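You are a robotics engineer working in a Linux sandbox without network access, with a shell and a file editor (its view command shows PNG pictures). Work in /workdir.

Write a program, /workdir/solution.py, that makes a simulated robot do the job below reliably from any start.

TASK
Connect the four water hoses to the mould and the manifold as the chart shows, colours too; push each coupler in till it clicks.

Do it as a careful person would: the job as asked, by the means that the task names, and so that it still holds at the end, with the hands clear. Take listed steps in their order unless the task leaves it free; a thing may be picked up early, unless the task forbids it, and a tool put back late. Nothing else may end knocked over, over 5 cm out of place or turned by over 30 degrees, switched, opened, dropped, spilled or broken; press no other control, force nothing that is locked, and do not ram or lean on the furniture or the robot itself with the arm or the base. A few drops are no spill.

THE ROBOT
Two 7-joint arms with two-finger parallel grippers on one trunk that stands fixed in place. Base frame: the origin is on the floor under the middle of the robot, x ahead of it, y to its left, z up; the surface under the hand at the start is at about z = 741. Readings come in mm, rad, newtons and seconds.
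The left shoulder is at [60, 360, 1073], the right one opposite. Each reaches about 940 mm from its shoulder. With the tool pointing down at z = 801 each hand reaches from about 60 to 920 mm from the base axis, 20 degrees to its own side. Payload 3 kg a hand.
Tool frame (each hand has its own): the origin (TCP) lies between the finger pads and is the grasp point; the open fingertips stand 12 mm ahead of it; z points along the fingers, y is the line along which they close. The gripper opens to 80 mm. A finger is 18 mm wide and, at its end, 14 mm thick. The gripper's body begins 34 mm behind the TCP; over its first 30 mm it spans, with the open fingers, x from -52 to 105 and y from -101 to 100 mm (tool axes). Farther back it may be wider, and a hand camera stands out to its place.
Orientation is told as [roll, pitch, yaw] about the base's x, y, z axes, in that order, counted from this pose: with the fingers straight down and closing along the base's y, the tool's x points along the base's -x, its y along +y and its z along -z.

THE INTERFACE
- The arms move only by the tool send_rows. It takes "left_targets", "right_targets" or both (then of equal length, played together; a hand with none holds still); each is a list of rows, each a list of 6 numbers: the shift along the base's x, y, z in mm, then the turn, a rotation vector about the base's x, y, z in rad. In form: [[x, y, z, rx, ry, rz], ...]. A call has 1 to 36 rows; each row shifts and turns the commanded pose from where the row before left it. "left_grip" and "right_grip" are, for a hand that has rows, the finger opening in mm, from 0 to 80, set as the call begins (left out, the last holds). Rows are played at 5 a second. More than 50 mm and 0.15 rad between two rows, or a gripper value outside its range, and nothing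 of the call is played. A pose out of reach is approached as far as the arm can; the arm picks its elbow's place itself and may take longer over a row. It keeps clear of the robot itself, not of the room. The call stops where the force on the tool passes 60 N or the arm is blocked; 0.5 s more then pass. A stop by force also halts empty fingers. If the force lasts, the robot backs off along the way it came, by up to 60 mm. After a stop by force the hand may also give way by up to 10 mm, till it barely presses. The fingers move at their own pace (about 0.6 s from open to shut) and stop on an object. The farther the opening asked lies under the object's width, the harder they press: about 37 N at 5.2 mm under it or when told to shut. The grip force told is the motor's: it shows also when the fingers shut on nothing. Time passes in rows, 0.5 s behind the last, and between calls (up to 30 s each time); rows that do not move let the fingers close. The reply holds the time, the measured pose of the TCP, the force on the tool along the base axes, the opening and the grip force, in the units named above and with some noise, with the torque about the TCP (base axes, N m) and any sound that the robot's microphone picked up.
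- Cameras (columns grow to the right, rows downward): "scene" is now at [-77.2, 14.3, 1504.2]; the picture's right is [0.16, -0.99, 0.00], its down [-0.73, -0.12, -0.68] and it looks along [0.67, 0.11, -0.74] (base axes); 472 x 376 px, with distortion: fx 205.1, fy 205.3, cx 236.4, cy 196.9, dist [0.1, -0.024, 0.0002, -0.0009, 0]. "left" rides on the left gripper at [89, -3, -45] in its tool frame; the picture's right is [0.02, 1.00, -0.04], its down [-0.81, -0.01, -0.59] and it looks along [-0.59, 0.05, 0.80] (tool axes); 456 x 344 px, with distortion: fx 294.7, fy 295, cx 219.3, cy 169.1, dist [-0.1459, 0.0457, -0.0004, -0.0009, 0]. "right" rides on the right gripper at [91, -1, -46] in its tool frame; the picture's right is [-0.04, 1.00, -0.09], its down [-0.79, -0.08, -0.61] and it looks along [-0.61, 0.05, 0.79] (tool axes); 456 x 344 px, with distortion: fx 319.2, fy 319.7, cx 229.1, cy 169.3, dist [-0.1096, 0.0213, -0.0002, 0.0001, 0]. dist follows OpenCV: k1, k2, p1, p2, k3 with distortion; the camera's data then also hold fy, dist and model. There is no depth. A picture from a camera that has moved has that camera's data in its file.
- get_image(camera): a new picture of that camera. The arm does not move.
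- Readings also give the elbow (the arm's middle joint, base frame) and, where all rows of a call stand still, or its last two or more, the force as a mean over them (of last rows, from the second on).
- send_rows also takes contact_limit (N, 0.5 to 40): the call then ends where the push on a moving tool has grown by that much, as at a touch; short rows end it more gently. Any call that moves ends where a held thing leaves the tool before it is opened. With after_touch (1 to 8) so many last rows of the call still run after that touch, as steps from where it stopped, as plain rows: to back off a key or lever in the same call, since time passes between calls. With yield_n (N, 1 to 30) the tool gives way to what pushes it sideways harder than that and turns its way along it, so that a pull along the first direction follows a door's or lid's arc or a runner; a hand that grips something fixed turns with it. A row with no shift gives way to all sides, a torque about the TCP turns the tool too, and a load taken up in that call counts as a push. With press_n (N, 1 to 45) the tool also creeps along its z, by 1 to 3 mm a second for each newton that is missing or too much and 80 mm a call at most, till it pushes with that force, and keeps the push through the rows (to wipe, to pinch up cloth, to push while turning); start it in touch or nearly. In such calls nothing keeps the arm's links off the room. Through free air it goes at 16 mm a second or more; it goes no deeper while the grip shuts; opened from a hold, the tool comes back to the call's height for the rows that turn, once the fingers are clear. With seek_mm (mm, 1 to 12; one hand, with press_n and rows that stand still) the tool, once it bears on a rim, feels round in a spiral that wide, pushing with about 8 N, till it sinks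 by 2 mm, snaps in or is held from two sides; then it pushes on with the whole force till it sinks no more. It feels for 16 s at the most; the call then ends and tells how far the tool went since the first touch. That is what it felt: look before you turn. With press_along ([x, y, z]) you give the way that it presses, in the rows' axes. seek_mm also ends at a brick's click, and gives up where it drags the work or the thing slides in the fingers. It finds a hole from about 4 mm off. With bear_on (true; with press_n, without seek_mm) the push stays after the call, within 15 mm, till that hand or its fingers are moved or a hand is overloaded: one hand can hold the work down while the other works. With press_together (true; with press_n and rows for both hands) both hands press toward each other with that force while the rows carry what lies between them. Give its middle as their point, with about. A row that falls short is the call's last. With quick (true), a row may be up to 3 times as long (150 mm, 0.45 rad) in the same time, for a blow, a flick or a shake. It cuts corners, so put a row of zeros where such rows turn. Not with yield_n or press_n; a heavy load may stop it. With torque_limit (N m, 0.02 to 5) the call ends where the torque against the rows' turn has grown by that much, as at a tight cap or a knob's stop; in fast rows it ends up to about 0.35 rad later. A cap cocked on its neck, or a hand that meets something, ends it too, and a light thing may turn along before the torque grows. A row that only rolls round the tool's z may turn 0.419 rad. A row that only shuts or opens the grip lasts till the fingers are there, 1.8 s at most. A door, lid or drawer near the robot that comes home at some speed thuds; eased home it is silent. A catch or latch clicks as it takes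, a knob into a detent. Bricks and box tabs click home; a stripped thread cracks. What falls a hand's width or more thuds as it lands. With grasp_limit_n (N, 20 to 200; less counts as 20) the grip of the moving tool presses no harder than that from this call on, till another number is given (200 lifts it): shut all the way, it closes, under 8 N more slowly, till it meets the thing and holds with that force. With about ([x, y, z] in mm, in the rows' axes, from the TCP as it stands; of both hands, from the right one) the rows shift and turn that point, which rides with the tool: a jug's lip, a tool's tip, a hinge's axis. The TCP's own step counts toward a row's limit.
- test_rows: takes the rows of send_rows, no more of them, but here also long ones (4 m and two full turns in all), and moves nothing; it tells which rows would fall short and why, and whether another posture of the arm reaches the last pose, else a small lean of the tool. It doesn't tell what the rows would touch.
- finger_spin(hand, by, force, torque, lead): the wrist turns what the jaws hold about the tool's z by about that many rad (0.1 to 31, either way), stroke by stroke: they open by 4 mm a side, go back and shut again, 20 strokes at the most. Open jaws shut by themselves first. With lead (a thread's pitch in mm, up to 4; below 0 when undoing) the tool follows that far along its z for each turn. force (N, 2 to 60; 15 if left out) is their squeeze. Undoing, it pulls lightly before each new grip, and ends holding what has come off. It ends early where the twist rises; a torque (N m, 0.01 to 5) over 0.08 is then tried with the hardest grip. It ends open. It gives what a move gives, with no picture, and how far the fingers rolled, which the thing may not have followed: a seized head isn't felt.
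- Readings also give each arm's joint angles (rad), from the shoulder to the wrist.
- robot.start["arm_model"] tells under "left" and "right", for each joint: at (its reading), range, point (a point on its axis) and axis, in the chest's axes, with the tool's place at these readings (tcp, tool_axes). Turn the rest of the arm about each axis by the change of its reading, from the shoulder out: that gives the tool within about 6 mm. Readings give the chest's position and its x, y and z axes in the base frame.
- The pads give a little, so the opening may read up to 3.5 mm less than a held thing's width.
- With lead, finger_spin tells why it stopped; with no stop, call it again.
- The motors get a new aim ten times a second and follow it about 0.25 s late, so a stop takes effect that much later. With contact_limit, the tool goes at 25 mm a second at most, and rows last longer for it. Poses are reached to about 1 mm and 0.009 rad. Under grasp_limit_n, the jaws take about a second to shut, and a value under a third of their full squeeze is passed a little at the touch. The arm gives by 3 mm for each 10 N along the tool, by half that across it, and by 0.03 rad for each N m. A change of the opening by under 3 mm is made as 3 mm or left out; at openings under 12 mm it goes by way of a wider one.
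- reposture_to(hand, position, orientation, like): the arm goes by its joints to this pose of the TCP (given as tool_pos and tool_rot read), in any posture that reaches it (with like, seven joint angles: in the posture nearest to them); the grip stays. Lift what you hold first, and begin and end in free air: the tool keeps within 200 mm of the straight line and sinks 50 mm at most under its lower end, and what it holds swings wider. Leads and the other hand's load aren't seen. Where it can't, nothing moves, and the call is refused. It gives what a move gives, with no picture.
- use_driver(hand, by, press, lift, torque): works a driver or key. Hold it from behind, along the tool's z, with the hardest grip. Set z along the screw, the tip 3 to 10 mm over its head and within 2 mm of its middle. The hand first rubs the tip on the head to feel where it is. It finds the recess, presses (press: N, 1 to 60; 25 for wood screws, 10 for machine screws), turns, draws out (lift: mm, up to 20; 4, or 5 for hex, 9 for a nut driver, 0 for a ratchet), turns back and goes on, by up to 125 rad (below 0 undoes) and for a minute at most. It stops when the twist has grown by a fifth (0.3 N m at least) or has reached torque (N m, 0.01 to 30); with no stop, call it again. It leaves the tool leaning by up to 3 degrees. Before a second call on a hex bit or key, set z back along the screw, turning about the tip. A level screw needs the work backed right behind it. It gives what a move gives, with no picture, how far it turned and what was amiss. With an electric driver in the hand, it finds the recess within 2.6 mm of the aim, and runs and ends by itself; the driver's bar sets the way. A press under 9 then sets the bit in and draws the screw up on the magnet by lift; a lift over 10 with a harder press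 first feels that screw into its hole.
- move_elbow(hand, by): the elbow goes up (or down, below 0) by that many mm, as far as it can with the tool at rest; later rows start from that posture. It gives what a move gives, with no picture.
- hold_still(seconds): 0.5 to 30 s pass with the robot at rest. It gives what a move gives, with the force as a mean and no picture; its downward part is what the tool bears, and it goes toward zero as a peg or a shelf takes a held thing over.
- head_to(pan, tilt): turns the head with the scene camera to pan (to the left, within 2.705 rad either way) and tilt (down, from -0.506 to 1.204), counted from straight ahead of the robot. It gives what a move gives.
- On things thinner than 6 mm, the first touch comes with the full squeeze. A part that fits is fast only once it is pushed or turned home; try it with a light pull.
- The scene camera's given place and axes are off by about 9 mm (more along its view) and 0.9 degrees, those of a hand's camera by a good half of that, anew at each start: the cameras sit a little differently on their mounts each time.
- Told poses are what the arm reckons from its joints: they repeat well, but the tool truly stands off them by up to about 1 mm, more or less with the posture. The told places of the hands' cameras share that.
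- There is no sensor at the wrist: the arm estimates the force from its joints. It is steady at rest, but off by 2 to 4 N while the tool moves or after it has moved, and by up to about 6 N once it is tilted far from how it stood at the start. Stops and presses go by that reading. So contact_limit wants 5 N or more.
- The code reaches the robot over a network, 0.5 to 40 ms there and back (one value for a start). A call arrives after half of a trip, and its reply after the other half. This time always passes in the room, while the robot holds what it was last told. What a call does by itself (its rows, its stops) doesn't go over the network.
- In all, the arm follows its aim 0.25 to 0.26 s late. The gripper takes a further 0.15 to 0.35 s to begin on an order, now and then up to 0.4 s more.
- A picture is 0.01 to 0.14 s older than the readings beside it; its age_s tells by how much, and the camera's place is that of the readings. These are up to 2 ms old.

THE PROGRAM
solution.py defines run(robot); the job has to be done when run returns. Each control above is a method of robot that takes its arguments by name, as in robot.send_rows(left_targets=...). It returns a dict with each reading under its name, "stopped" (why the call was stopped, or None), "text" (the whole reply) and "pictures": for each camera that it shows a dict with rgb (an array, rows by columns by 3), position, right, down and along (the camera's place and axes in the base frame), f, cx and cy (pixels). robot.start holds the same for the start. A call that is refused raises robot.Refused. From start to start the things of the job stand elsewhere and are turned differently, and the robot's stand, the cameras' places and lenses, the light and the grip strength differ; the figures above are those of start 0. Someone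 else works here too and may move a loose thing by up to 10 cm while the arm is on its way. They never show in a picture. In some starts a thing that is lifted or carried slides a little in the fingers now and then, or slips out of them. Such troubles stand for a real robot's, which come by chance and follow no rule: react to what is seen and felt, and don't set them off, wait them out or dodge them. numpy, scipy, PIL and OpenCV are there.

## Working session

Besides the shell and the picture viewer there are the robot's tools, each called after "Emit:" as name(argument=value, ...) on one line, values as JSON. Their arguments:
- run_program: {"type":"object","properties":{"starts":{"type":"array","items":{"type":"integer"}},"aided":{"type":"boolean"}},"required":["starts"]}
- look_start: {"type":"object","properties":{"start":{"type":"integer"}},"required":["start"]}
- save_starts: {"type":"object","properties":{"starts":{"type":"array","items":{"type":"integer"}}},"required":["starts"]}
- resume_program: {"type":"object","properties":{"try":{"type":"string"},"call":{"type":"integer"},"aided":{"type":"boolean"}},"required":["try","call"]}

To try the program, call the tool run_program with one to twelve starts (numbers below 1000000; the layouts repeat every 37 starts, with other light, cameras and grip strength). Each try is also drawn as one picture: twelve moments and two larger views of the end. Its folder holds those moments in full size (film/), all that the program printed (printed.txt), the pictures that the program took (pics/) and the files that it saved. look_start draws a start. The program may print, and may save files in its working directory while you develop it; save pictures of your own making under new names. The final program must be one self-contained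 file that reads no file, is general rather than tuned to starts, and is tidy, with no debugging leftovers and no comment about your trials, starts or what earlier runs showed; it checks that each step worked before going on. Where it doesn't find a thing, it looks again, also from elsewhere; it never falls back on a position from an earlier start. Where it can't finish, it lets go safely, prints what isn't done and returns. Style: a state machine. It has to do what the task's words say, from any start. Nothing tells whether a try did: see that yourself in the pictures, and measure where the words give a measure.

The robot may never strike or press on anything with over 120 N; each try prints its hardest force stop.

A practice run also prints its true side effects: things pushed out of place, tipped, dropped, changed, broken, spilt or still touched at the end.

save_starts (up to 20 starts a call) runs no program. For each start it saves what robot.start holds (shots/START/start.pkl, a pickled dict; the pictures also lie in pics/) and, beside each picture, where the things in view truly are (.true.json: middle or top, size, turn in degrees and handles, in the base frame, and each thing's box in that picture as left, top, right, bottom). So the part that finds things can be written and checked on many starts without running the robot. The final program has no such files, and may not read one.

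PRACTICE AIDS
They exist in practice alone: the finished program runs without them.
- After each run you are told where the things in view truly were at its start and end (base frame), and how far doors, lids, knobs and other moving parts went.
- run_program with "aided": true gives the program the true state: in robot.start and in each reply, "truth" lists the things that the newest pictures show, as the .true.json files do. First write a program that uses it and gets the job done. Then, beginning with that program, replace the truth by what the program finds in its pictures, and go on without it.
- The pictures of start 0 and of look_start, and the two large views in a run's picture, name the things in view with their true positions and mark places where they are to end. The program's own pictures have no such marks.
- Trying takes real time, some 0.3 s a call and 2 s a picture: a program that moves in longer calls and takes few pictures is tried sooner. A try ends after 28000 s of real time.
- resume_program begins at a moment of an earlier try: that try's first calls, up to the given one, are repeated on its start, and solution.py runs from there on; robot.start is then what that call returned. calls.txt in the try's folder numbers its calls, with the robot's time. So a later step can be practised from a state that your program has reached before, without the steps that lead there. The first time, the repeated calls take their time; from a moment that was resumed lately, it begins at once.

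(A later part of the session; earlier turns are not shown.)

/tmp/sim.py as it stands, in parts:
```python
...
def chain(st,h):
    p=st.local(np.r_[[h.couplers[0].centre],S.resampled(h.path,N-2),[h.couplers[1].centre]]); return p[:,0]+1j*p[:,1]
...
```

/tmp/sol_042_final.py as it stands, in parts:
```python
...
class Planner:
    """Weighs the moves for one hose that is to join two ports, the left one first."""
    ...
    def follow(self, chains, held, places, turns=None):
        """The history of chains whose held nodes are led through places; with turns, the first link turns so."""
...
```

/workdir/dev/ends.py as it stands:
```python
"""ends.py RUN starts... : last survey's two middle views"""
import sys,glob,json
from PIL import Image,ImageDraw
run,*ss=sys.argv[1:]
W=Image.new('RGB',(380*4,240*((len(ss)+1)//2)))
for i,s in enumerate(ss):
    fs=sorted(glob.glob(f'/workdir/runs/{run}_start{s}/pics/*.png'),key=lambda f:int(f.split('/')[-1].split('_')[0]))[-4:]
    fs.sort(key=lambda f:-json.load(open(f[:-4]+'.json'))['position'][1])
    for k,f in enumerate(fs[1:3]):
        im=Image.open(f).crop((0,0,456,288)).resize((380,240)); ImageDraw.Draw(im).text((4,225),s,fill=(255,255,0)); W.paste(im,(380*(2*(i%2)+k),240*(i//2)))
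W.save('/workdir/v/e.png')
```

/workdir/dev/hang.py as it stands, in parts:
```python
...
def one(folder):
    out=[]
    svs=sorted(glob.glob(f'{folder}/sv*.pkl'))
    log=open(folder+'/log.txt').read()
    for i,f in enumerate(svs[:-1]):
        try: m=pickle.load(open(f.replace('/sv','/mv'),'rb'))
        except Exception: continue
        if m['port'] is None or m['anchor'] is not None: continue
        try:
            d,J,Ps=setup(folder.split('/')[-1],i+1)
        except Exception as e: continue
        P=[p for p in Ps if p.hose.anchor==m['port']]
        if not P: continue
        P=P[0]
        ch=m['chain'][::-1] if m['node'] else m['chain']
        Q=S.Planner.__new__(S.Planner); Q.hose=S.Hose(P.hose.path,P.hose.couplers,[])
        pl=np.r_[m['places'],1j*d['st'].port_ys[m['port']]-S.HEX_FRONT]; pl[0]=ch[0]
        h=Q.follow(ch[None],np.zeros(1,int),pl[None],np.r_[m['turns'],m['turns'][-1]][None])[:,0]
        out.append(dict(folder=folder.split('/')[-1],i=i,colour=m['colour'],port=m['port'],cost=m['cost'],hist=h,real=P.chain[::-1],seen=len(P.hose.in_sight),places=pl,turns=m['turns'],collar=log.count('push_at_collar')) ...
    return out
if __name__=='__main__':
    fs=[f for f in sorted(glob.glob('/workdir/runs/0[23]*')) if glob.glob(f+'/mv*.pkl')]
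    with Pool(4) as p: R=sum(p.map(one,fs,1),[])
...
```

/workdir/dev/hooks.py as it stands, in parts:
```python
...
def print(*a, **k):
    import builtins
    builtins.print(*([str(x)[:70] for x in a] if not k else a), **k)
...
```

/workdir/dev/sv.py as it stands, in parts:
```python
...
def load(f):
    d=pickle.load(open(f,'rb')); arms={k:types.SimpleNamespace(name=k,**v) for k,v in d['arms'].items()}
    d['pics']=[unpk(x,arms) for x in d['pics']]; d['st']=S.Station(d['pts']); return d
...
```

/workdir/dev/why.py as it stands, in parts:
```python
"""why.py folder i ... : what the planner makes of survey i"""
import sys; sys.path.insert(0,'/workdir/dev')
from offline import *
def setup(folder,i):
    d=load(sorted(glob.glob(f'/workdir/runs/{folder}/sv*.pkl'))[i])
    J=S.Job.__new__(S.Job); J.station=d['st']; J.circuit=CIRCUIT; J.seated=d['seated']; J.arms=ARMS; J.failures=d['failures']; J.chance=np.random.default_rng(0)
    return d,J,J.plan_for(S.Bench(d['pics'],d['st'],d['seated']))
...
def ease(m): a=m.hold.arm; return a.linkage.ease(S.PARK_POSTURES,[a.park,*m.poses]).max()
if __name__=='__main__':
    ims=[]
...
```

View /workdir/v/m.png

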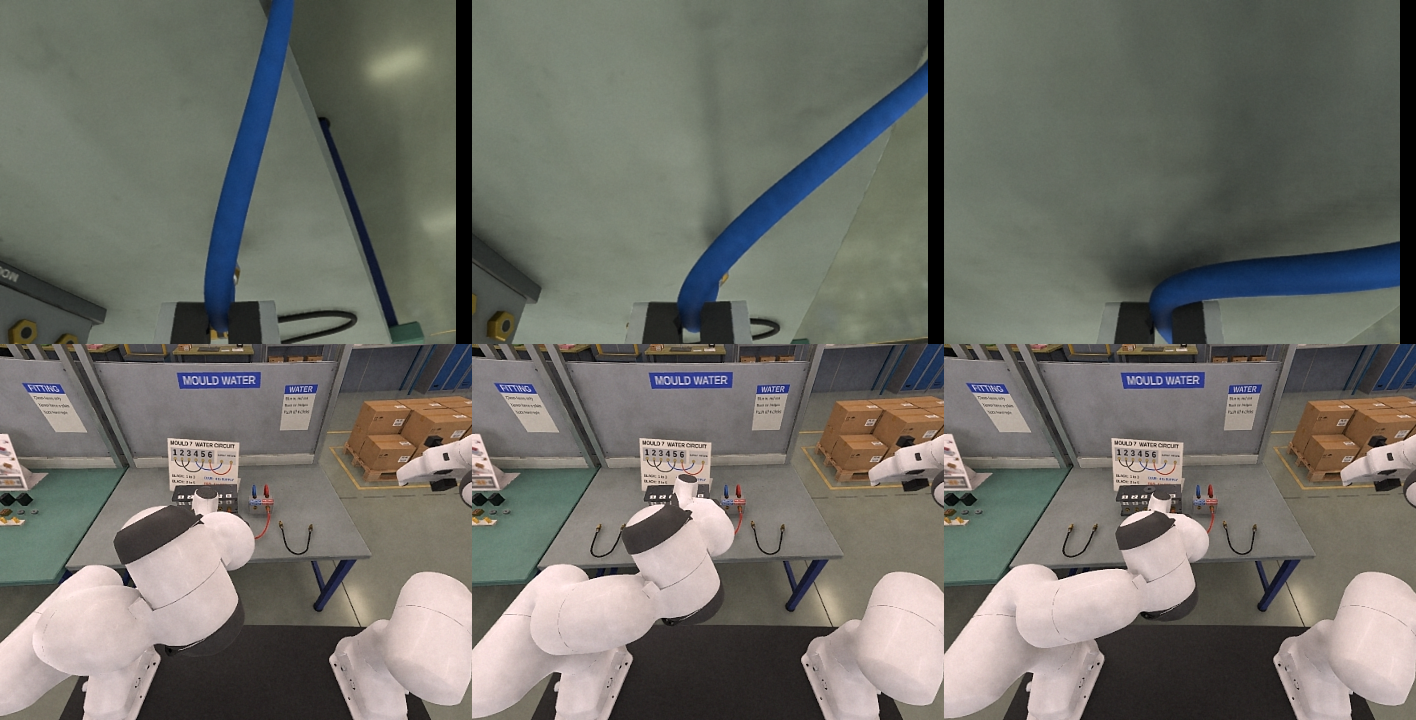

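```bash
cd /workdir && cat > dev/tow.py <<'EOF'
"""collect the tows with their real results"""
import sys; sys.path.insert(0,'/workdir/dev')
from why import *
import re
from multiprocessing import Pool
def one(folder):
    out=[]
    svs=sorted(glob.glob(f'{folder}/sv*.pkl'))
    log=open(folder+'/log.txt').read()
    for i,f in enumerate(svs[:-1]):
        try: m=pickle.load(open(f.replace('/sv','/mv'),'rb'))
        except Exception: continue
        if m['port'] is not None or len(m['places'])!=4: continue
        n=int(f[-8:-4]); k=re.search(rf'^{n} choose .* lean (\S+) skew (\S+) (.|\n)*? survey',log,re.M)
        if not k or 'RAISED' in k[0]: continue
        try: d,J,Ps=setup(folder.split('/')[-1],i+1)
        except Exception as e: continue
        cs=[c for p in Ps if p.hose.colour==m['colour'] for c in (p.chain,p.chain[::-1])]
        if not cs: print('GONE',folder,i); continue
        out.append(dict(m,folder=folder.split('/')[-1],i=i,lean=float(k[1]),skew=float(k[2]),cands=cs))
    return out
if __name__=='__main__':
    fs=[f for f in sorted(glob.glob('/workdir/runs/0[1234]*')) if glob.glob(f+'/mv*.pkl')]
    with Pool(2) as p: R=sum(p.map(one,fs,1),[])
    pickle.dump(R,open('/tmp/tow.pkl','wb')); print(len(R))
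EOF
OMP_NUM_THREADS=1 timeout 560 python dev/tow.py; cat > /tmp/t3.py <<'EOF'
import sys; sys.path.insert(0,'/workdir/dev')
from why import *
R=pickle.load(open('/tmp/tow.pkl','rb'))
def planner(x):
    Q=S.Planner.__new__(S.Planner); Q.hose=types.SimpleNamespace(colour=x['colour'],anchor=x['anchor']); Q.chain=x['chain']; return Q
for x in R:
    Q=planner(x); pl=x['places'].copy(); pl[0]=x['chain'][x['node']]; held=np.array([x['node']])
    x['hist']=Q.follow(x['chain'][None],held,pl[None])[:,0]
    x['pred']=Q.follow(x['hist'][-1:],held,np.full((1,2),np.nan))[-1,0]
    x['real']=min(x['cands'],key=lambda c:np.abs(c-x['pred']).mean())
if __name__=='__main__':
  for x in sorted(R,key=lambda x:(-abs(x['skew'])*(0<x['node']<14))):
    if x['anchor'] is None and x['colour']!='black':
        e=(x['real']-x['pred'])[[0,14]]
        print(x['folder'][:3],x['folder'][9:],x['i'],'n',x['node'],'skew %.0f lean %.0f'%(x['skew'],x['lean']),'depths',(-x['places'].real).round(),'pred',(-x['pred'][[0,14]].real).round(),'toedge',(-e.real).round(),'err',np.abs(e).round())
EOF
python /tmp/t3.py
```

```text
115
020 37 0 n 6 skew 50 lean 0 depths [ 72. 130. 205. 229.] pred [161. 104.] toedge [31. 66.] err [32. 77.]
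022 74 0 n 6 skew 50 lean 0 depths [ 74. 130. 205. 229.] pred [157. 103.] toedge [ 45. 136.] err [ 46. 143.]
023 111 0 n 6 skew 50 lean 0 depths [ 75. 130. 205. 229.] pred [157. 104.] toedge [44. 79.] err [45. 88.]
020 52 1 n 10 skew -25 lean 0 depths [105. 235. 229. 224.] pred [124. 209.] toedge [ 15. -29.] err [18. 30.]
020 56 1 n 2 skew 25 lean 0 depths [ 85. 190. 162. 134.] pred [139. 106.] toedge [-10.  11.] err [11. 31.]
022 83 0 n 3 skew 25 lean -15 depths [ 71. 161. 248. 207.] pred [238. 124.] toedge [-11.   4.] err [11.  4.]
022 96 0 n 2 skew 25 lean 0 depths [ 64. 161. 248. 207.] pred [228. 137.] toedge [-5.  0.] err [6. 4.]
023 132 0 n 12 skew 25 lean 0 depths [ 85. 160. 184. 208.] pred [140. 200.] toedge [-4. -3.] err [7. 5.]
023 132 1 n 3 skew 25 lean 15 depths [ 84. 158. 150. 141.] pred [130.  95.] toedge [-1. 24.] err [ 2. 24.]
024 130 0 n 3 skew 25 lean 0 depths [ 92. 174. 161. 149.] pred [148. 105.] toedge [-6.  4.] err [6. 6.]
034 34 3 n 11 skew -25 lean -15 depths [ 68. 130. 172. 215.] pred [165. 179.] toedge [1. 2.] err [15.  3.]
034 36 2 n 3 skew -25 lean 0 depths [104. 165. 190. 215.] pred [155. 209.] toedge [15. 20.] err [17. 21.]
040 358 1 n 3 skew 25 lean 0 depths [ 93. 235. 205. 134.] pred [126. 112.] toedge [-12.  47.] err [12. 47.]
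020 16 0 n 0 skew 0 lean 25 depths [ 89. 130. 189. 235.] pred [235. 172.] toedge [ 1. 14.] err [ 5. 15.]
020 37 3 n 11 skew 0 lean 0 depths [214. 235. 251. 233.] pred [195. 233.] toedge [ 4. -2.] err [4. 4.]
020 44 0 n 0 skew 0 lean 25 depths [ 96. 130. 153. 176.] pred [175.  78.] toedge [ 5. -4.] err [8. 4.]
020 44 3 n 14 skew 0 lean 25 depths [253. 235. 184. 134.] pred [234. 134.] toedge [-5. -5.] err [5. 6.]
020 49 0 n 0 skew 25 lean -15 depths [ 65. 130. 175. 219.] pred [219. 201.] toedge [1. 3.] err [2. 4.]
020 52 4 n 2 skew 0 lean 0 depths [152. 152. 186. 220.] pred [178. 180.] toedge [ -5. -15.] err [ 6. 15.]
020 55 0 n 14 skew 0 lean 25 depths [143. 145. 283. 189.] pred [113. 189.] toedge [-4.  0.] err [11.  6.]
020 57 11 n 14 skew 0 lean 0 depths [111. 130. 145. 161.] pred [217. 161.] toedge [-44.   0.] err [45.  9.]
020 60 0 n 14 skew 0 lean 25 depths [120. 235. 323. 146.] pred [  7. 151.] toedge [ -4. 103.] err [ 31. 205.]
020 60 5 n 0 skew -50 lean 0 depths [ 95. 130. 167. 204.] pred [204. 167.] toedge [-0. 10.] err [ 3. 11.]
021 41 0 n 0 skew 25 lean 0 depths [ 72. 130. 283. 130.] pred [131. 106.] toedge [-7. 21.] err [30. 40.]
021 51 0 n 9 skew 0 lean 0 depths [ 95. 130. 175. 221.] pred [ 73. 144.] toedge [ 7. 17.] err [10. 18.]
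021 59 2 n 0 skew 0 lean 25 depths [156. 157. 174. 190.] pred [190. 205.] toedge [ 1. -8.] err [ 5. 12.]
021 80 1 n 0 skew 50 lean 25 depths [ 75. 235. 266. 141.] pred [141. 120.] toedge [ 1. 17.] err [ 4. 19.]
021 89 0 n 14 skew 0 lean 25 depths [ 95. 130. 137. 144.] pred [ 71. 145.] toedge [-8. -4.] err [8. 8.]
021 89 3 n 0 skew 0 lean 0 depths [116. 130. 183. 236.] pred [236.  70.] toedge [  2. -16.] err [ 4. 33.]
021 94 3 n 0 skew 0 lean 0 depths [109. 130. 134. 139.] pred [139. 203.] toedge [ -1. -19.] err [ 6. 20.]
022 117 1 n 0 skew 50 lean 25 depths [ 72. 235. 242. 144.] pred [144. 131.] toedge [-5. 15.] err [ 7. 17.]
022 126 2 n 14 skew 50 lean 0 depths [ 91. 235. 288. 139.] pred [109. 140.] toedge [ 9. -1.] err [13.  4.]
022 134 3 n 0 skew 25 lean 33 depths [ 94. 130. 172. 214.] pred [213. 194.] toedge [  4. -12.] err [ 5. 17.]
022 86 0 n 0 skew 25 lean 33 depths [ 65. 235. 234. 234.] pred [234. 226.] toedge [ 1. 25.] err [ 9. 35.]
022 92 2 n 0 skew 0 lean 25 depths [114. 130. 139. 149.] pred [149. 114.] toedge [2. 5.] err [3. 7.]
022 95 0 n 14 skew 50 lean 33 depths [ 56. 235. 223. 212.] pred [145. 212.] toedge [ 8. -7.] err [31. 16.]
022 95 2 n 14 skew 50 lean -15 depths [ 44. 130. 158. 186.] pred [ 35. 186.] toedge [ 33. -12.] err [78. 30.]
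022 95 5 n 0 skew 0 lean 25 depths [135. 134. 150. 166.] pred [166. 188.] toedge [0. 0.] err [ 4. 10.]
023 111 3 n 14 skew 0 lean 25 depths [183. 235. 203. 171.] pred [206. 171.] toedge [-1. -2.] err [8. 7.]
023 163 2 n 14 skew 50 lean 0 depths [ 91. 130. 271. 156.] pred [109. 156.] toedge [-3.  2.] err [8. 5.]
023 171 2 n 0 skew 0 lean 0 depths [143. 235. 206. 177.] pred [177. 207.] toedge [ -1. -34.] err [ 6. 36.]
023 42 0 n 0 skew 25 lean -15 depths [106. 235. 189. 143.] pred [144. 126.] toedge [-0. 20.] err [ 1. 27.]
023 81 0 n 0 skew 0 lean 25 depths [105. 130. 140. 150.] pred [150. 102.] toedge [ -1. -14.] err [ 9. 14.]
023 93 0 n 0 skew 50 lean 0 depths [ 69. 133. 191. 144.] pred [144. 105.] toedge [3. 5.] err [ 6. 16.]
032 25 1 n 0 skew 50 lean 33 depths [ 32. 130. 136. 142.] pred [143.  44.] toedge [-4. 22.] err [ 4. 29.]
032 62 1 n 0 skew 50 lean 25 depths [ 33. 130. 136. 142.] pred [143.  49.] toedge [-9. 60.] err [34. 92.]
032 62 4 n 12 skew 0 lean 0 depths [217. 217. 221. 226.] pred [217. 203.] toedge [8. 1.] err [8. 4.]
034 34 5 n 11 skew 0 lean 0 depths [113. 130. 180. 230.] pred [112. 214.] toedge [17. -4.] err [21.  5.]
034 71 3 n 0 skew 25 lean 0 depths [101. 130. 323. 186.] pred [186. 135.] toedge [-1. 60.] err [ 1. 63.]
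040 72 2 n 8 skew 0 lean 0 depths [136. 235. 212. 189.] pred [113. 217.] toedge [-16. -70.] err [16. 71.]
040 72 3 n 14 skew 25 lean 25 depths [ 98. 130. 177. 151.] pred [150. 151.] toedge [11.  1.] err [28.  1.]
040 72 9 n 0 skew 0 lean 25 depths [261. 235. 218. 201.] pred [201. 243.] toedge [ 1. -8.] err [ 3. 11.]
```

```bash
cd /workdir && cmp solution.py /tmp/sol_042_final.py && echo same && wc -l solution.py && python dev/ends.py 042 605 606 && ls runs | tail -15
```

```text
same
1860 solution.py
042_start594
042_start595
042_start596
042_start600
042_start601
042_start602
042_start605
042_start606
042_start607
042_start615
042_start617
042_start627
043_start615
044_start615
045_start615
```

```bash
cd /workdir && cat src/60_plan.py
```

```text
# ---------------------------------------------------------------- choosing the next move

GRIP_BACK, GRIP_RISE, GRIP_OPENING = 4.0, 7.3, 29.0     # the TCP from a coupler's middle; the open fingers
LEANS, TOW_LEANS = np.radians([25, 33]), np.radians([0, 15, -15, 30])
SKEWS = np.radians([0, 25, -25, 50, -50])
RAKE_LEAN, RAKE_GAP, RAKE_WIDTH = -28 * DEG, 14.0, 32.0     # away from the mould; behind the hose; of the shut fingers
CARRY_HEIGHT, LAY_HEIGHT = 95.0, 19.0
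HOIST_HEIGHTS = np.array([45, 290, 290, 290, 215, 150, 60])     # up, across and down in an arc
STAGE_YS, ASIDE_YS = (-100, 320), [(-540, -460), (320, 400)]    # where hoisted hoses are laid
FREE_DEPTH = 130.0                  # from here to the front the hand may turn as it likes
CRAMPED_DEPTH = 80.0                # a hose nearer to the ports must not be shut in
ROOM = 7.0                          # that the hand keeps from fixed parts
GOOD_ENOUGH, FAIR, HOPELESS = 1.1, 2.5, 30.0        # costs of moves
SHIFT_COST, HOIST_COST, RAKE_COST = 0.4, 1.0, 1.8
SHIFT_SAMPLES = 400
# Ways to a port: how deep they begin, how deep and how far aside they pass, the share of the turn made by then.
PLAIN_WAYS = [(FREE_DEPTH, FREE_DEPTH, 0, 1.0), (260, 260, 0, 0.5)]
ALL_WAYS = [(begin, depth, aside, share) for depth in (FREE_DEPTH, 190, 250, 310) for begin in {FREE_DEPTH, depth}
            for aside in (0, -100, 100, -200, 200) for share in (0.0, 0.5, 1.0)]


def grip_on(arm, coupler, heading, lean):
    """The pose that grips a coupler."""
    point = coupler.centre - GRIP_BACK * direction(coupler.heading) + GRIP_RISE * UP
    return arm.facing(point, heading, lean + coupler.rise * np.cos(heading - coupler.heading))


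def pinch_on(arm, point, heading, lean, bench_z):
    """The pose that grips a hose at this point, the fingertips just clear of the bench."""
    lowest = bench_z + 1.3 + 12 * np.cos(lean) + 9 * abs(np.sin(lean))
    return arm.facing(at_height(point, max(point[2] + 1, lowest)), heading, lean)


@dataclass(eq=False)
class Hold:
    """A way to take a hose at a node of its chain: by a coupler, by a piece of the hose, or with neither to rake it."""
    cost: float
    arm: Arm
    pose: Pose
    node: int
    kink: float = 0.0       # that the fingers put into the hose
    opening: float = 0.0
    coupler: Coupler = None
    piece: np.ndarray = None


@dataclass(eq=False)
class Move:
    """Take hold at grasp and follow route: to plug the coupler into port, or with no port to lay it down there."""
    cost: float
    planner: "Planner"
    hold: Hold
    grasp: Pose
    route: list
    port: int = None

    @property
    def poses(self):
        """The hand's whole way, from high over the grasp to where it lets go."""
        if self.port is None:
            end = self.route[-1].at(at_height(self.route[-1].point, self.planner.station.bench_z + LAY_HEIGHT))
        else:
            end = self.planner.plug_pose(self.hold, self.port)
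        return [self.grasp.shifted(200 * UP), self.grasp, *self.route, end]


def best_moves(planners, shifts_made):
    """Moves, the best first; the more shifts were made in a row, the less another is wanted."""
    first, *others = sorted(planners, key=Planner.place_in_line)
    shift_cost = SHIFT_COST * (1 + shifts_made)
    for other in others:
        if other.hose in first.hose.burdens:
            yield from ranked(move for move in other.hoists_aside(shift_cost) if move.cost < FAIR)
    moves = list(first.plugs())
    yield from ranked(move for move in moves if move.cost < GOOD_ENOUGH)
    moves = [move for move in moves if move.cost >= GOOD_ENOUGH] + list(first.relayings(shift_cost))
    yield from ranked(move for move in moves if move.cost < FAIR)
    moves = [move for move in moves if move.cost >= FAIR]
    for other in others:
        moves += other.moves_out_of_turn(first, shift_cost)
    yield from ranked(moves)


def ranked(moves):
    """The passable moves, the cheapest first, and only a few for each hold."""
    holds = []
    for move in sorted(moves, key=lambda move: move.cost):
        if move.cost < HOPELESS and holds.count(move.hold) < 3 and move.planner.is_passable(move):
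            holds.append(move.hold)
            yield move


def is_inside(arch, places):
    """Whether the places lie between a connected hose and the ports."""
    return np.abs(np.angle((arch[1:] - places[..., None]) / (arch[:-1] - places[..., None])).sum(-1)) > np.pi


def gaps_to(targets, places):
    """How far each of the places is from the nearest target."""
    tree = KDTree(np.c_[targets.real, targets.imag])
    return tree.query(np.stack([places.real, places.imag], axis=-1))[0]


class Planner:
    """Weighs the moves for one hose that is to join two ports, the left one first."""

    def __init__(self, hose, ports, others, station, seated, arms, failures, chance):
        self.hose, self.ports, self.station, self.seated = hose, ports, station, seated
        self.arms, self.failures, self.chance = arms, failures, chance
        self.nodes = np.r_[[hose.couplers[0].centre], resampled(hose.path, NODES - 2), [hose.couplers[1].centre]]
        self.chain = station.flat(self.nodes)
        self.seen_ends = [node for node, coupler in zip(ENDS, hose.couplers) if coupler in hose.in_sight]
        self.is_free_u = hose.colour == "black" and hose.anchor is None
        self.obstacles = np.concatenate([np.zeros(0)] + [station.flat(other.outline()) for other in others])
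        self.loose_ends = np.array([station.flat(coupler.centre) for other in others for coupler in other.in_sight])
        self.arches = [station.flat(other.path) for other in others if not other.in_sight]
        self.depth = -self.chain.real.mean()

    def place_in_line(self):
        """First a begun hose, then the long ones from the top or from the ports out, then the black from the right."""
        if self.hose.colour == "black":
            return self.hose.anchor is None, 2, self.chain.imag.mean()
        is_below = any(other.colour != "black" for other in self.hose.burdens)
        return self.hose.anchor is None, int(is_below and self.depth > CRAMPED_DEPTH), self.depth

    def moves_out_of_turn(self, first, base_cost):
        """Moves for this hose while the first in line cannot go on.

        They cost less if it lies in that one's way, and more if it would shut that one in at the ports.
        """
        loose_part = first.chain if first.hose.anchor is None else first.chain[:MIDDLE]
        in_the_way = (gaps_to(self.chain, loose_part).min() < 50
                      or (first.is_free_u and np.abs(self.chain.imag).min() < 220))
        if in_the_way and self.bend_holds():
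            return self.hoists_aside(base_cost + 1.5)
        may_overtake = not self.is_free_u and (in_the_way or first.hose.anchor is None)
        extra = (2 if may_overtake else 6) + 5 * ramp(first.depth - CRAMPED_DEPTH, 20, -20)
        return [replace(move, cost=move.cost + extra) for move in [*self.plugs(), *self.relayings(base_cost)]]

    # ---- what the hand needs

    def room(self, arm, pose, opening=GRIP_OPENING, also_seated=()):
        return self.station.room(arm.outline(pose, opening), [*self.seated, *also_seated])

    def leeway(self, pose, own=(), opening=GRIP_OPENING):
        """How far the open fingers keep from the other hoses, and from these points of the hose itself."""
        offsets = np.r_[self.obstacles, own] - self.station.flat(pose.point)
        offsets = offsets * np.exp(1j * (self.station.heading - pose.yaw))
        outside = np.maximum(np.abs(offsets.real) - 12, np.abs(offsets.imag) - opening / 2 - 14)
        return outside.min(initial=99) - HOSE_RADIUS

    def is_passable(self, move):
        """Whether the hand gets along the route; the first lift is made higher if that helps."""
        if all(map(move.hold.arm.within_reach, move.route)):
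            for lift in (45.0, 115.0):
                move.route[0] = move.grasp.shifted(lift * UP)
                if all(self.room(move.hold.arm, pose, 20) > ROOM - 2 for pose in poses_along(move.route, 15, 0.15)):
                    return True
        return False

    def way_back(self, trail):
        """Poses that lead back along the trail till there is free bench under the hand."""
        for count in range(len(trail) - 1, 0, -1):
            for pose in poses_along([trail[count], trail[count - 1]], 15, 0.3):
                if FREE_DEPTH - 5 < -self.station.flat(pose.point).real < BENCH_DEPTH - 35 and self.leeway(pose) > 12:
                    return trail[count:-1][::-1] + [pose]
        return trail[:-1][::-1]

    # ---- where the hose can be taken

    def failures_at(self, pose):
        return sum(np.linalg.norm(pose.point - point) < 15 for point in self.failures)

    def hold(self, arm, node, side, skew, lean):
        """The hold at a node with the hand turned by side and skew; None if there is no room for it."""
        coupler, piece, cost = dict(zip(ENDS, self.hose.couplers)).get(node), None, 0.7 * abs(skew)
        if coupler:
            pose = grip_on(arm, coupler, coupler.heading + side + skew, lean)
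        else:
            piece = resampled(self.nodes[node - 1:node + 2], 9)[2:-2]
            heading = heading_of(piece[-1] - piece[0]) + side + skew
            pose = pinch_on(arm, self.nodes[node], heading, lean, self.station.bench_z)
            cost += 0.25 + 0.03 * min(node, NODES - 1 - node) + 0.7 * abs(lean)
        opening = max(((GRIP_OPENING if coupler else 18) + 18 * abs(np.sin(skew))) / np.cos(skew), GRIP_OPENING)
        far_parts = self.hose.outline(beyond=70, from_share=node / (NODES - 1))
        leeway = self.leeway(pose, self.station.flat(far_parts), opening)
        failures = self.failures_at(pose)
        if leeway > -2 and failures < 2 and arm.within_reach(pose) and self.room(arm, pose, opening) > ROOM:
            cost += 0.4 * ramp(leeway, 6, -2) + failures + np.linalg.norm(pose.point - arm.shoulder) / 4000
            return Hold(cost, arm, pose, node, 0.0 if coupler else skew, opening, coupler, piece)
        return None

    def holds(self, nodes, leans, skews, sides=(0, np.pi)):
        """The plainest hold that there is for each node, arm and side."""
        found = [next(filter(None, (self.hold(arm, node, side, skew, lean) for skew in skews for lean in leans)), None)
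                 for node, arm, side in itertools.product(nodes, self.arms, sides)]
        return list(filter(None, found))

    def nodes_within(self, nodes, depth):
        return [node for node in nodes if -self.chain[node].real < depth]

    def bend_holds(self):
        nodes = self.nodes_within(range(MIDDLE - 1, MIDDLE + 2), BENCH_DEPTH + 35) if self.is_free_u else []
        return self.holds(nodes, TOW_LEANS[:3], SKEWS[:3]) + self.holds(nodes, TOW_LEANS[3:], SKEWS[:3])

    # ---- what comes of a move

    def pairing(self, chain, anchor):
        """(port, turn) for the first and the last coupler that leave the hose in a plain arc, with least turning."""
        first_angle, *_, last_angle = link_angles(chain)
        options = []
        for (first, last), bend in ((self.ports, np.pi), (self.ports[::-1], -np.pi)):
            for whole_turns in (-1, 0, 1) if anchor is None else (0,) if anchor == last else ():
                turn = wrap(-last_angle) + 2 * np.pi * whole_turns
                options.append(((first, turn + last_angle - first_angle - bend), (last, turn)))
        return min(options, key=lambda ends: sum(turn ** 2 for _, turn in ends))

    def awkwardness(self, chain, anchor):
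        """How hard it would be to take the chain's first coupler and plug it in."""
        station = self.station
        port, turn = self.pairing(chain, anchor)[0]
        couplers = Coupler("", station.spot(chain[0], HEX_FLAT), station.heading - turn), station.seated_coupler(port)
        grips = {arm: [grip_on(arm, coupler, coupler.heading, LEANS[0]) for coupler in couplers] for arm in self.arms}
        served = any(all(arm.within_reach(grip, EASY_SPAN) for grip in grips[arm])
                     for arm in self.arms if arm.can_face(couplers[0].heading))
        arm, grip = self.arms[0], grips[self.arms[0]][0]
        margin = min(10 + 0.2 * np.abs(self.chain[ENDS] - chain[0]).min(), 30)
        tightest = min(self.room(arm, grip, also_seated=[anchor]) - ROOM, self.leeway(grip, chain[4:]) + 2)
        cost = ((not served) + ramp(tightest, margin, 0) + ramp(tightest, 0, -40) + 2 * ramp(abs(turn), 2.4, 4.4)
                + 2 * ramp(-chain[0].real, BENCH_DEPTH - 15 - margin, BENCH_DEPTH + 10))
        return cost * (1.5 if anchor is None else 3)

    def risks(self, history, held):
        """For each chain, the cost of what may go amiss on its way."""
        ends, ys = history[..., ENDS], self.station.port_ys
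        depth, steps = -ends.real, np.diff(ends, axis=0)
        doubt = np.minimum(0.1 * np.cumsum(np.abs(steps), axis=0), 50)
        over_edge = ramp((depth[1:] + doubt).max(0) - np.maximum(depth[0] + 3, BENCH_DEPTH - 35), 0, 50)
        port_gap = np.where((ends.imag > ys.min() - 55) & (ends.imag < ys.max() + 70), np.minimum(depth, 40), 40)
        into_ports = ramp(port_gap[0] - port_gap.min(0), 5, 40)
        towed = np.maximum((steps * np.exp(-1j * np.angle(history[1:, :, [1, -2]] - ends[1:]))).real, 0).sum(0)
        pushed = np.abs(steps).sum(0) - towed
        over_hoses = (np.abs(steps) * (gaps_to(self.obstacles, ends[1:]) < 15)).sum(0)
        trailing = np.abs(held[:, None] - ENDS) > 3
        angles = link_angles(history[1:])
        curl = np.ptp(angles, axis=2)
        strain = np.abs(np.diff(angles - relaxed_angles(history[0], self.hose.colour)))
        kink = (ramp(strain.max((0, 2)), 32 * DEG, 66 * DEG)
                + 2 * ramp(curl.max(0) - np.maximum(curl[0], 215 * DEG), 0, 100 * DEG))
        overhang = -history.real.min(2) - BENCH_DEPTH
        tipping = ramp(overhang, 35, 65)[..., None] * ramp(depth, BENCH_DEPTH - 100, BENCH_DEPTH - 60)
        flipped_off = tipping.max(0) - tipping[0]       # by the weight of a bend that hangs over the edge
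        crowding = 0.5 * ramp(gaps_to(self.loose_ends, history[-1]).min(1), 50, 25)
        of_ends = 5 * over_edge + 2 * flipped_off + into_ports + towed / 2000 + pushed / 200 + over_hoses / 100
        return ((of_ends * trailing).sum(1) + 2 * kink + ramp(overhang[-1], 0, 100) + crowding
                + HOPELESS * self.overstretched(history, held))

    def overstretched(self, history, held):
        """For each chain, whether it would pull at its seated coupler."""
        if self.hose.anchor is None:
            return False
        pull = np.abs(history[:, np.arange(len(held)), held] - self.chain[-2])
        length = np.cumsum(np.abs(np.diff(self.chain))[-2::-1])[::-1][held]
        return pull.max(0) > np.maximum(length - 35, pull[0] + 3)

    def follow(self, chains, held, places, turns=None):
        """The history of chains whose held nodes are led through places; with turns, the first link turns so."""
        aims = np.full((LEG_STEPS * (places.shape[1] - 1), *chains.shape), np.nan, complex)
        aims[:, np.arange(len(chains)), held] = stepped(places)
        if turns is not None:
            aims[..., 1] = aims[..., 0] + (chains[:, 1] - chains[:, 0]) * np.exp(1j * stepped(turns))
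        if self.hose.anchor is not None:
            aims[..., -2:] = self.chain[-2:]
        colour = self.hose.colour
        return slide(chains, colour, BENDING if turns is None else HANGING_BENDING[colour], aims)

    def plug_ways(self, chains, ways):
        """For each chain, (cost, port, places, turns) of each of the ways to plug its first coupler in."""
        ports, places, turns = [], [], []
        for chain in chains:
            port, turn = self.pairing(chain, self.hose.anchor)[0]
            start, mouth = chain[0], 1j * self.station.port_ys[port]
            for begin, depth, aside, share in ways:
                ports.append(port)
                places.append([start, complex(min(start.real, -begin), start.imag), mouth + complex(-depth, aside),
                               mouth - FREE_DEPTH, mouth - HEX_FRONT])
                turns.append(turn * np.array([0, 0, share, 1, 1]))
        places, turns, held = np.array(places), np.array(turns), np.zeros(len(ports), int)
        history = self.follow(np.repeat(chains, len(ways), axis=0), held, places, turns)
        costs = self.risks(history, held) + np.hypot(np.abs(np.diff(places)), 60 * np.diff(turns)).sum(1) / 3000
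        if self.hose.anchor is None:
            costs += [self.awkwardness(chain[::-1], port) for chain, port in zip(history[-1], ports)]
        options = list(zip(costs, ports, places[:, :-1], turns[:, :-1]))
        return [options[first:first + len(ways)] for first in range(0, len(options), len(ways))]

    # ---- the moves

    def moves(self, cost, hold, places, turns, port=None, heights=CARRY_HEIGHT):
        """The move that leads a hold through the places with these turns, if the wrist allows it."""
        arm, heading = hold.arm, wrap(hold.arm.heading(hold.pose))
        for start in (heading, heading + 2 * np.pi * arm.side):
            if all(map(arm.can_face, start + turns)):
                grasp = arm.facing(hold.pose.point, start, hold.pose.pitch)
                route = [arm.facing(self.station.spot(place, height), start + turn, grasp.pitch)
                         for place, turn, height in np.broadcast(places, turns, heights)]
                return [Move(cost + hold.cost, self, hold, grasp, route, port)]
        return []

    def plugs(self):
        """Moves that plug a coupler in."""
        for node, holds in itertools.groupby(self.holds(self.seen_ends, LEANS, [0], [0]), key=lambda hold: hold.node):
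            options = self.plug_ways([self.chain[::-1] if node else self.chain], ALL_WAYS)[0]
            for hold, (cost, port, places, turns) in itertools.product(holds, options):
                if hold.arm.within_reach(self.plug_pose(hold, port)):
                    stretch = np.linalg.norm(self.station.ports[port] - hold.arm.shoulder)
                    yield from self.moves(cost + stretch / 4000, hold, places, turns, port)

    def plug_pose(self, hold, port):
        return grip_on(hold.arm, self.station.seated_coupler(port, gap=-12), self.station.heading, hold.pose.pitch)

    def relayings(self, base_cost):
        """Moves that lay the hose elsewhere, weighed by how well it could be plugged in from there."""
        return [*self.shifts(base_cost), *self.hoists(base_cost, STAGE_YS, to_plug=True), *self.rakings(base_cost)]

    def rakings(self, base_cost):
        """Moves that draw a hose out with the fingertips, if it lies too near the ports to be gripped."""
        station, path = self.station, self.station.flat(resampled(self.hose.path, 200))
        if self.hose.anchor is not None or self.is_free_u or self.depth > CRAMPED_DEPTH:
            return
        for node, arm in itertools.product(self.nodes_within(range(2, NODES - 2), FREE_DEPTH - 30), self.arms):
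            offsets = path - self.chain[node]
            start = self.chain[node] + offsets[np.abs(offsets.imag) < RAKE_WIDTH / 2].real.max() + RAKE_GAP
            pose, end = (pinch_on(arm, station.spot(place, 0), station.heading + arm.side * np.pi, lean,
                                  station.bench_z + 1)
                         for place, lean in ((start, RAKE_LEAN), (complex(-FREE_DEPTH, start.imag), 0.0)))
            failures, is_free = self.failures_at(pose), self.leeway(pose, opening=0) > -2
            if is_free and failures < 2 and arm.within_reach(pose) and self.room(arm, pose, 0) > ROOM:
                cost = RAKE_COST + failures + start.real / 200 + np.linalg.norm(pose.point - arm.shoulder) / 4000
                yield Move(base_cost + cost, self, Hold(cost, arm, pose, node), pose, [pose, end])

    def hoists_aside(self, base_cost):
        return self.hoists(base_cost, ASIDE_YS[int(self.chain.imag.mean() > -150)], to_plug=False)

    def hoists(self, base_cost, ys, to_plug):
        """Moves that lift a U-shaped hose clear by its bend, set its couplers down between ys and lay it out."""
        holds = self.bend_holds()
        if not holds:
            return
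        angles = relaxed_angles(self.chain, self.hose.colour)
        shape = np.cumsum(np.r_[0, np.abs(np.diff(self.chain)) * np.exp(1j * np.pi * angles / abs(angles[-1]))])
        shape -= shape[ENDS].mean()
        shape *= -abs(shape[MIDDLE]) / shape[MIDDLE]
        landings = -np.arange(70, 200, 25) + 1j * np.arange(*ys, 20)[:, None]
        results = landings.reshape(-1, 1, 1) + np.exp(1j * DEG * np.arange(-75, 91, 15))[:, None] * shape
        on_bench = (results.real > 5 - BENCH_DEPTH) & (results.imag > BENCH_SIDES[0]) & (results.imag < BENCH_SIDES[1])
        results = results[on_bench.all(2)]
        ends, gaps = results[:, ENDS], gaps_to(self.obstacles, results)
        splayed = -ends.real.mean(1) + 0.85 * np.ptp(ends.real, axis=1)
        costs = (base_cost + 3 * ramp(splayed, BENCH_DEPTH - 45, BENCH_DEPTH)
                 + ramp(gaps[:, ENDS].min(1), 55, 10) + 0.5 * ramp(gaps.min(1), 30, 5))
        costs += self.prospects(results) if to_plug else ramp(gaps.min(1), 150, 0) + np.ptp(ends.real, axis=1) / 300
        for hold in holds:
            node, start = hold.node, self.chain[hold.node]
            entry = complex(np.clip(start.real, -190, -FREE_DEPTH), start.imag)
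            for cost, result in zip(costs, results):
                landing, goal = result[ENDS].mean(), result[node]
                turn = np.angle((result[node + 1] - result[node - 1]) / (self.chain[node + 1] - self.chain[node - 1]))
                places = [start, entry, complex(min(landing.real, -FREE_DEPTH), landing.imag), landing, landing,
                          0.3 * landing + 0.7 * goal, goal]
                yield from self.moves(cost + 0.5 * abs(node - MIDDLE), hold, places, turn * (np.arange(7) > 1),
                                      heights=HOIST_HEIGHTS)

    def shifts(self, base_cost):
        """Moves that tow the hose over the bench."""
        nodes = range(2, NODES - 2 if self.hose.anchor is None else MIDDLE + 2)
        holds = self.holds(self.nodes_within(nodes, BENCH_DEPTH - 10), TOW_LEANS, SKEWS)
        holds += self.holds(self.seen_ends, [*LEANS, *TOW_LEANS[:3]], SKEWS) * (1 + len(holds) // 6)
        if not holds:
            return
        holds = self.chance.choice(holds, SHIFT_SAMPLES)
        held = np.array([hold.node for hold in holds])
        places = np.array([self.shift_places(self.chain[node]) for node in held])
        history = self.follow(np.tile(self.chain, (len(holds), 1)), held, places)
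        angles = link_angles(history)[:, np.arange(len(holds)), np.minimum(held, NODES - 2)]
        turns = (np.unwrap(angles, axis=0) - angles[0])[::LEG_STEPS].T
        results = self.follow(history[-1], held, np.full((len(holds), 2), np.nan))[-1]
        prospects = self.prospects(results)
        if self.is_free_u and not self.bend_holds():
            bends = results[:, MIDDLE]
            hoisting = HOIST_COST + 2 * ramp(-bends.real, 150, 90) + 2 * ramp(gaps_to(self.obstacles, bends), 60, 30)
            prospects = np.minimum(prospects, hoisting)
        costs = (base_cost + self.risks(history, held) + np.abs(np.diff(places)).sum(1) / 3000
                 + ramp(np.abs(results - history[-1]).max(1), 8, 50) + 6 * self.hooked_arches(places) + prospects)
        for cost, hold, way, turning in zip(costs, holds, places, turns):
            if abs(way[-1] - way[0]) > 30:
                yield from self.moves(cost, hold, way, (turning - hold.kink) * [0, 0, 1, 1])

    def hooked_arches(self, places):
        """For each way, how many connected hoses it would drag along if this hose lies under them."""
        insides = [is_inside(arch, stepped(places)) for arch in self.arches
                   if not is_inside(arch, self.chain[ENDS]).any()]
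        return sum(inside[0] & ~inside.all(0) for inside in insides)

    def shift_places(self, start):
        """The corners of a random way from start to the free bench."""
        ys = [start.imag, *self.station.port_ys[list(self.ports)]]
        goal = complex(-self.chance.uniform(FREE_DEPTH, BENCH_DEPTH - 35),
                       np.clip(self.chance.uniform(min(ys) - 300, max(ys) + 300), *BENCH_SIDES))
        detours = np.maximum(self.chance.uniform(-200, 200, 2), 0)
        entry = complex(max(min(start.real, -FREE_DEPTH - detours[0]), 45 - BENCH_DEPTH), start.imag)
        middle = (entry + goal) / 2
        return [start, entry, complex(min(middle.real, -FREE_DEPTH - detours[1]), middle.imag), goal]

    def prospects(self, chains):
        """For each chain, the cost of going on from there."""
        if self.hose.anchor is not None:
            flopping = ramp(-chains.real.min(1), BENCH_DEPTH - 55, BENCH_DEPTH - 30)
            return flopping + [self.awkwardness(chain, self.hose.anchor) for chain in chains]
        either_end = np.r_[chains, chains[:, ::-1]]
        costs = [self.awkwardness(chain, None) + min(cost for cost, *_ in options)
                 for chain, options in zip(either_end, self.plug_ways(either_end, PLAIN_WAYS))]
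        return np.reshape(costs, (2, -1)).min(0)
```

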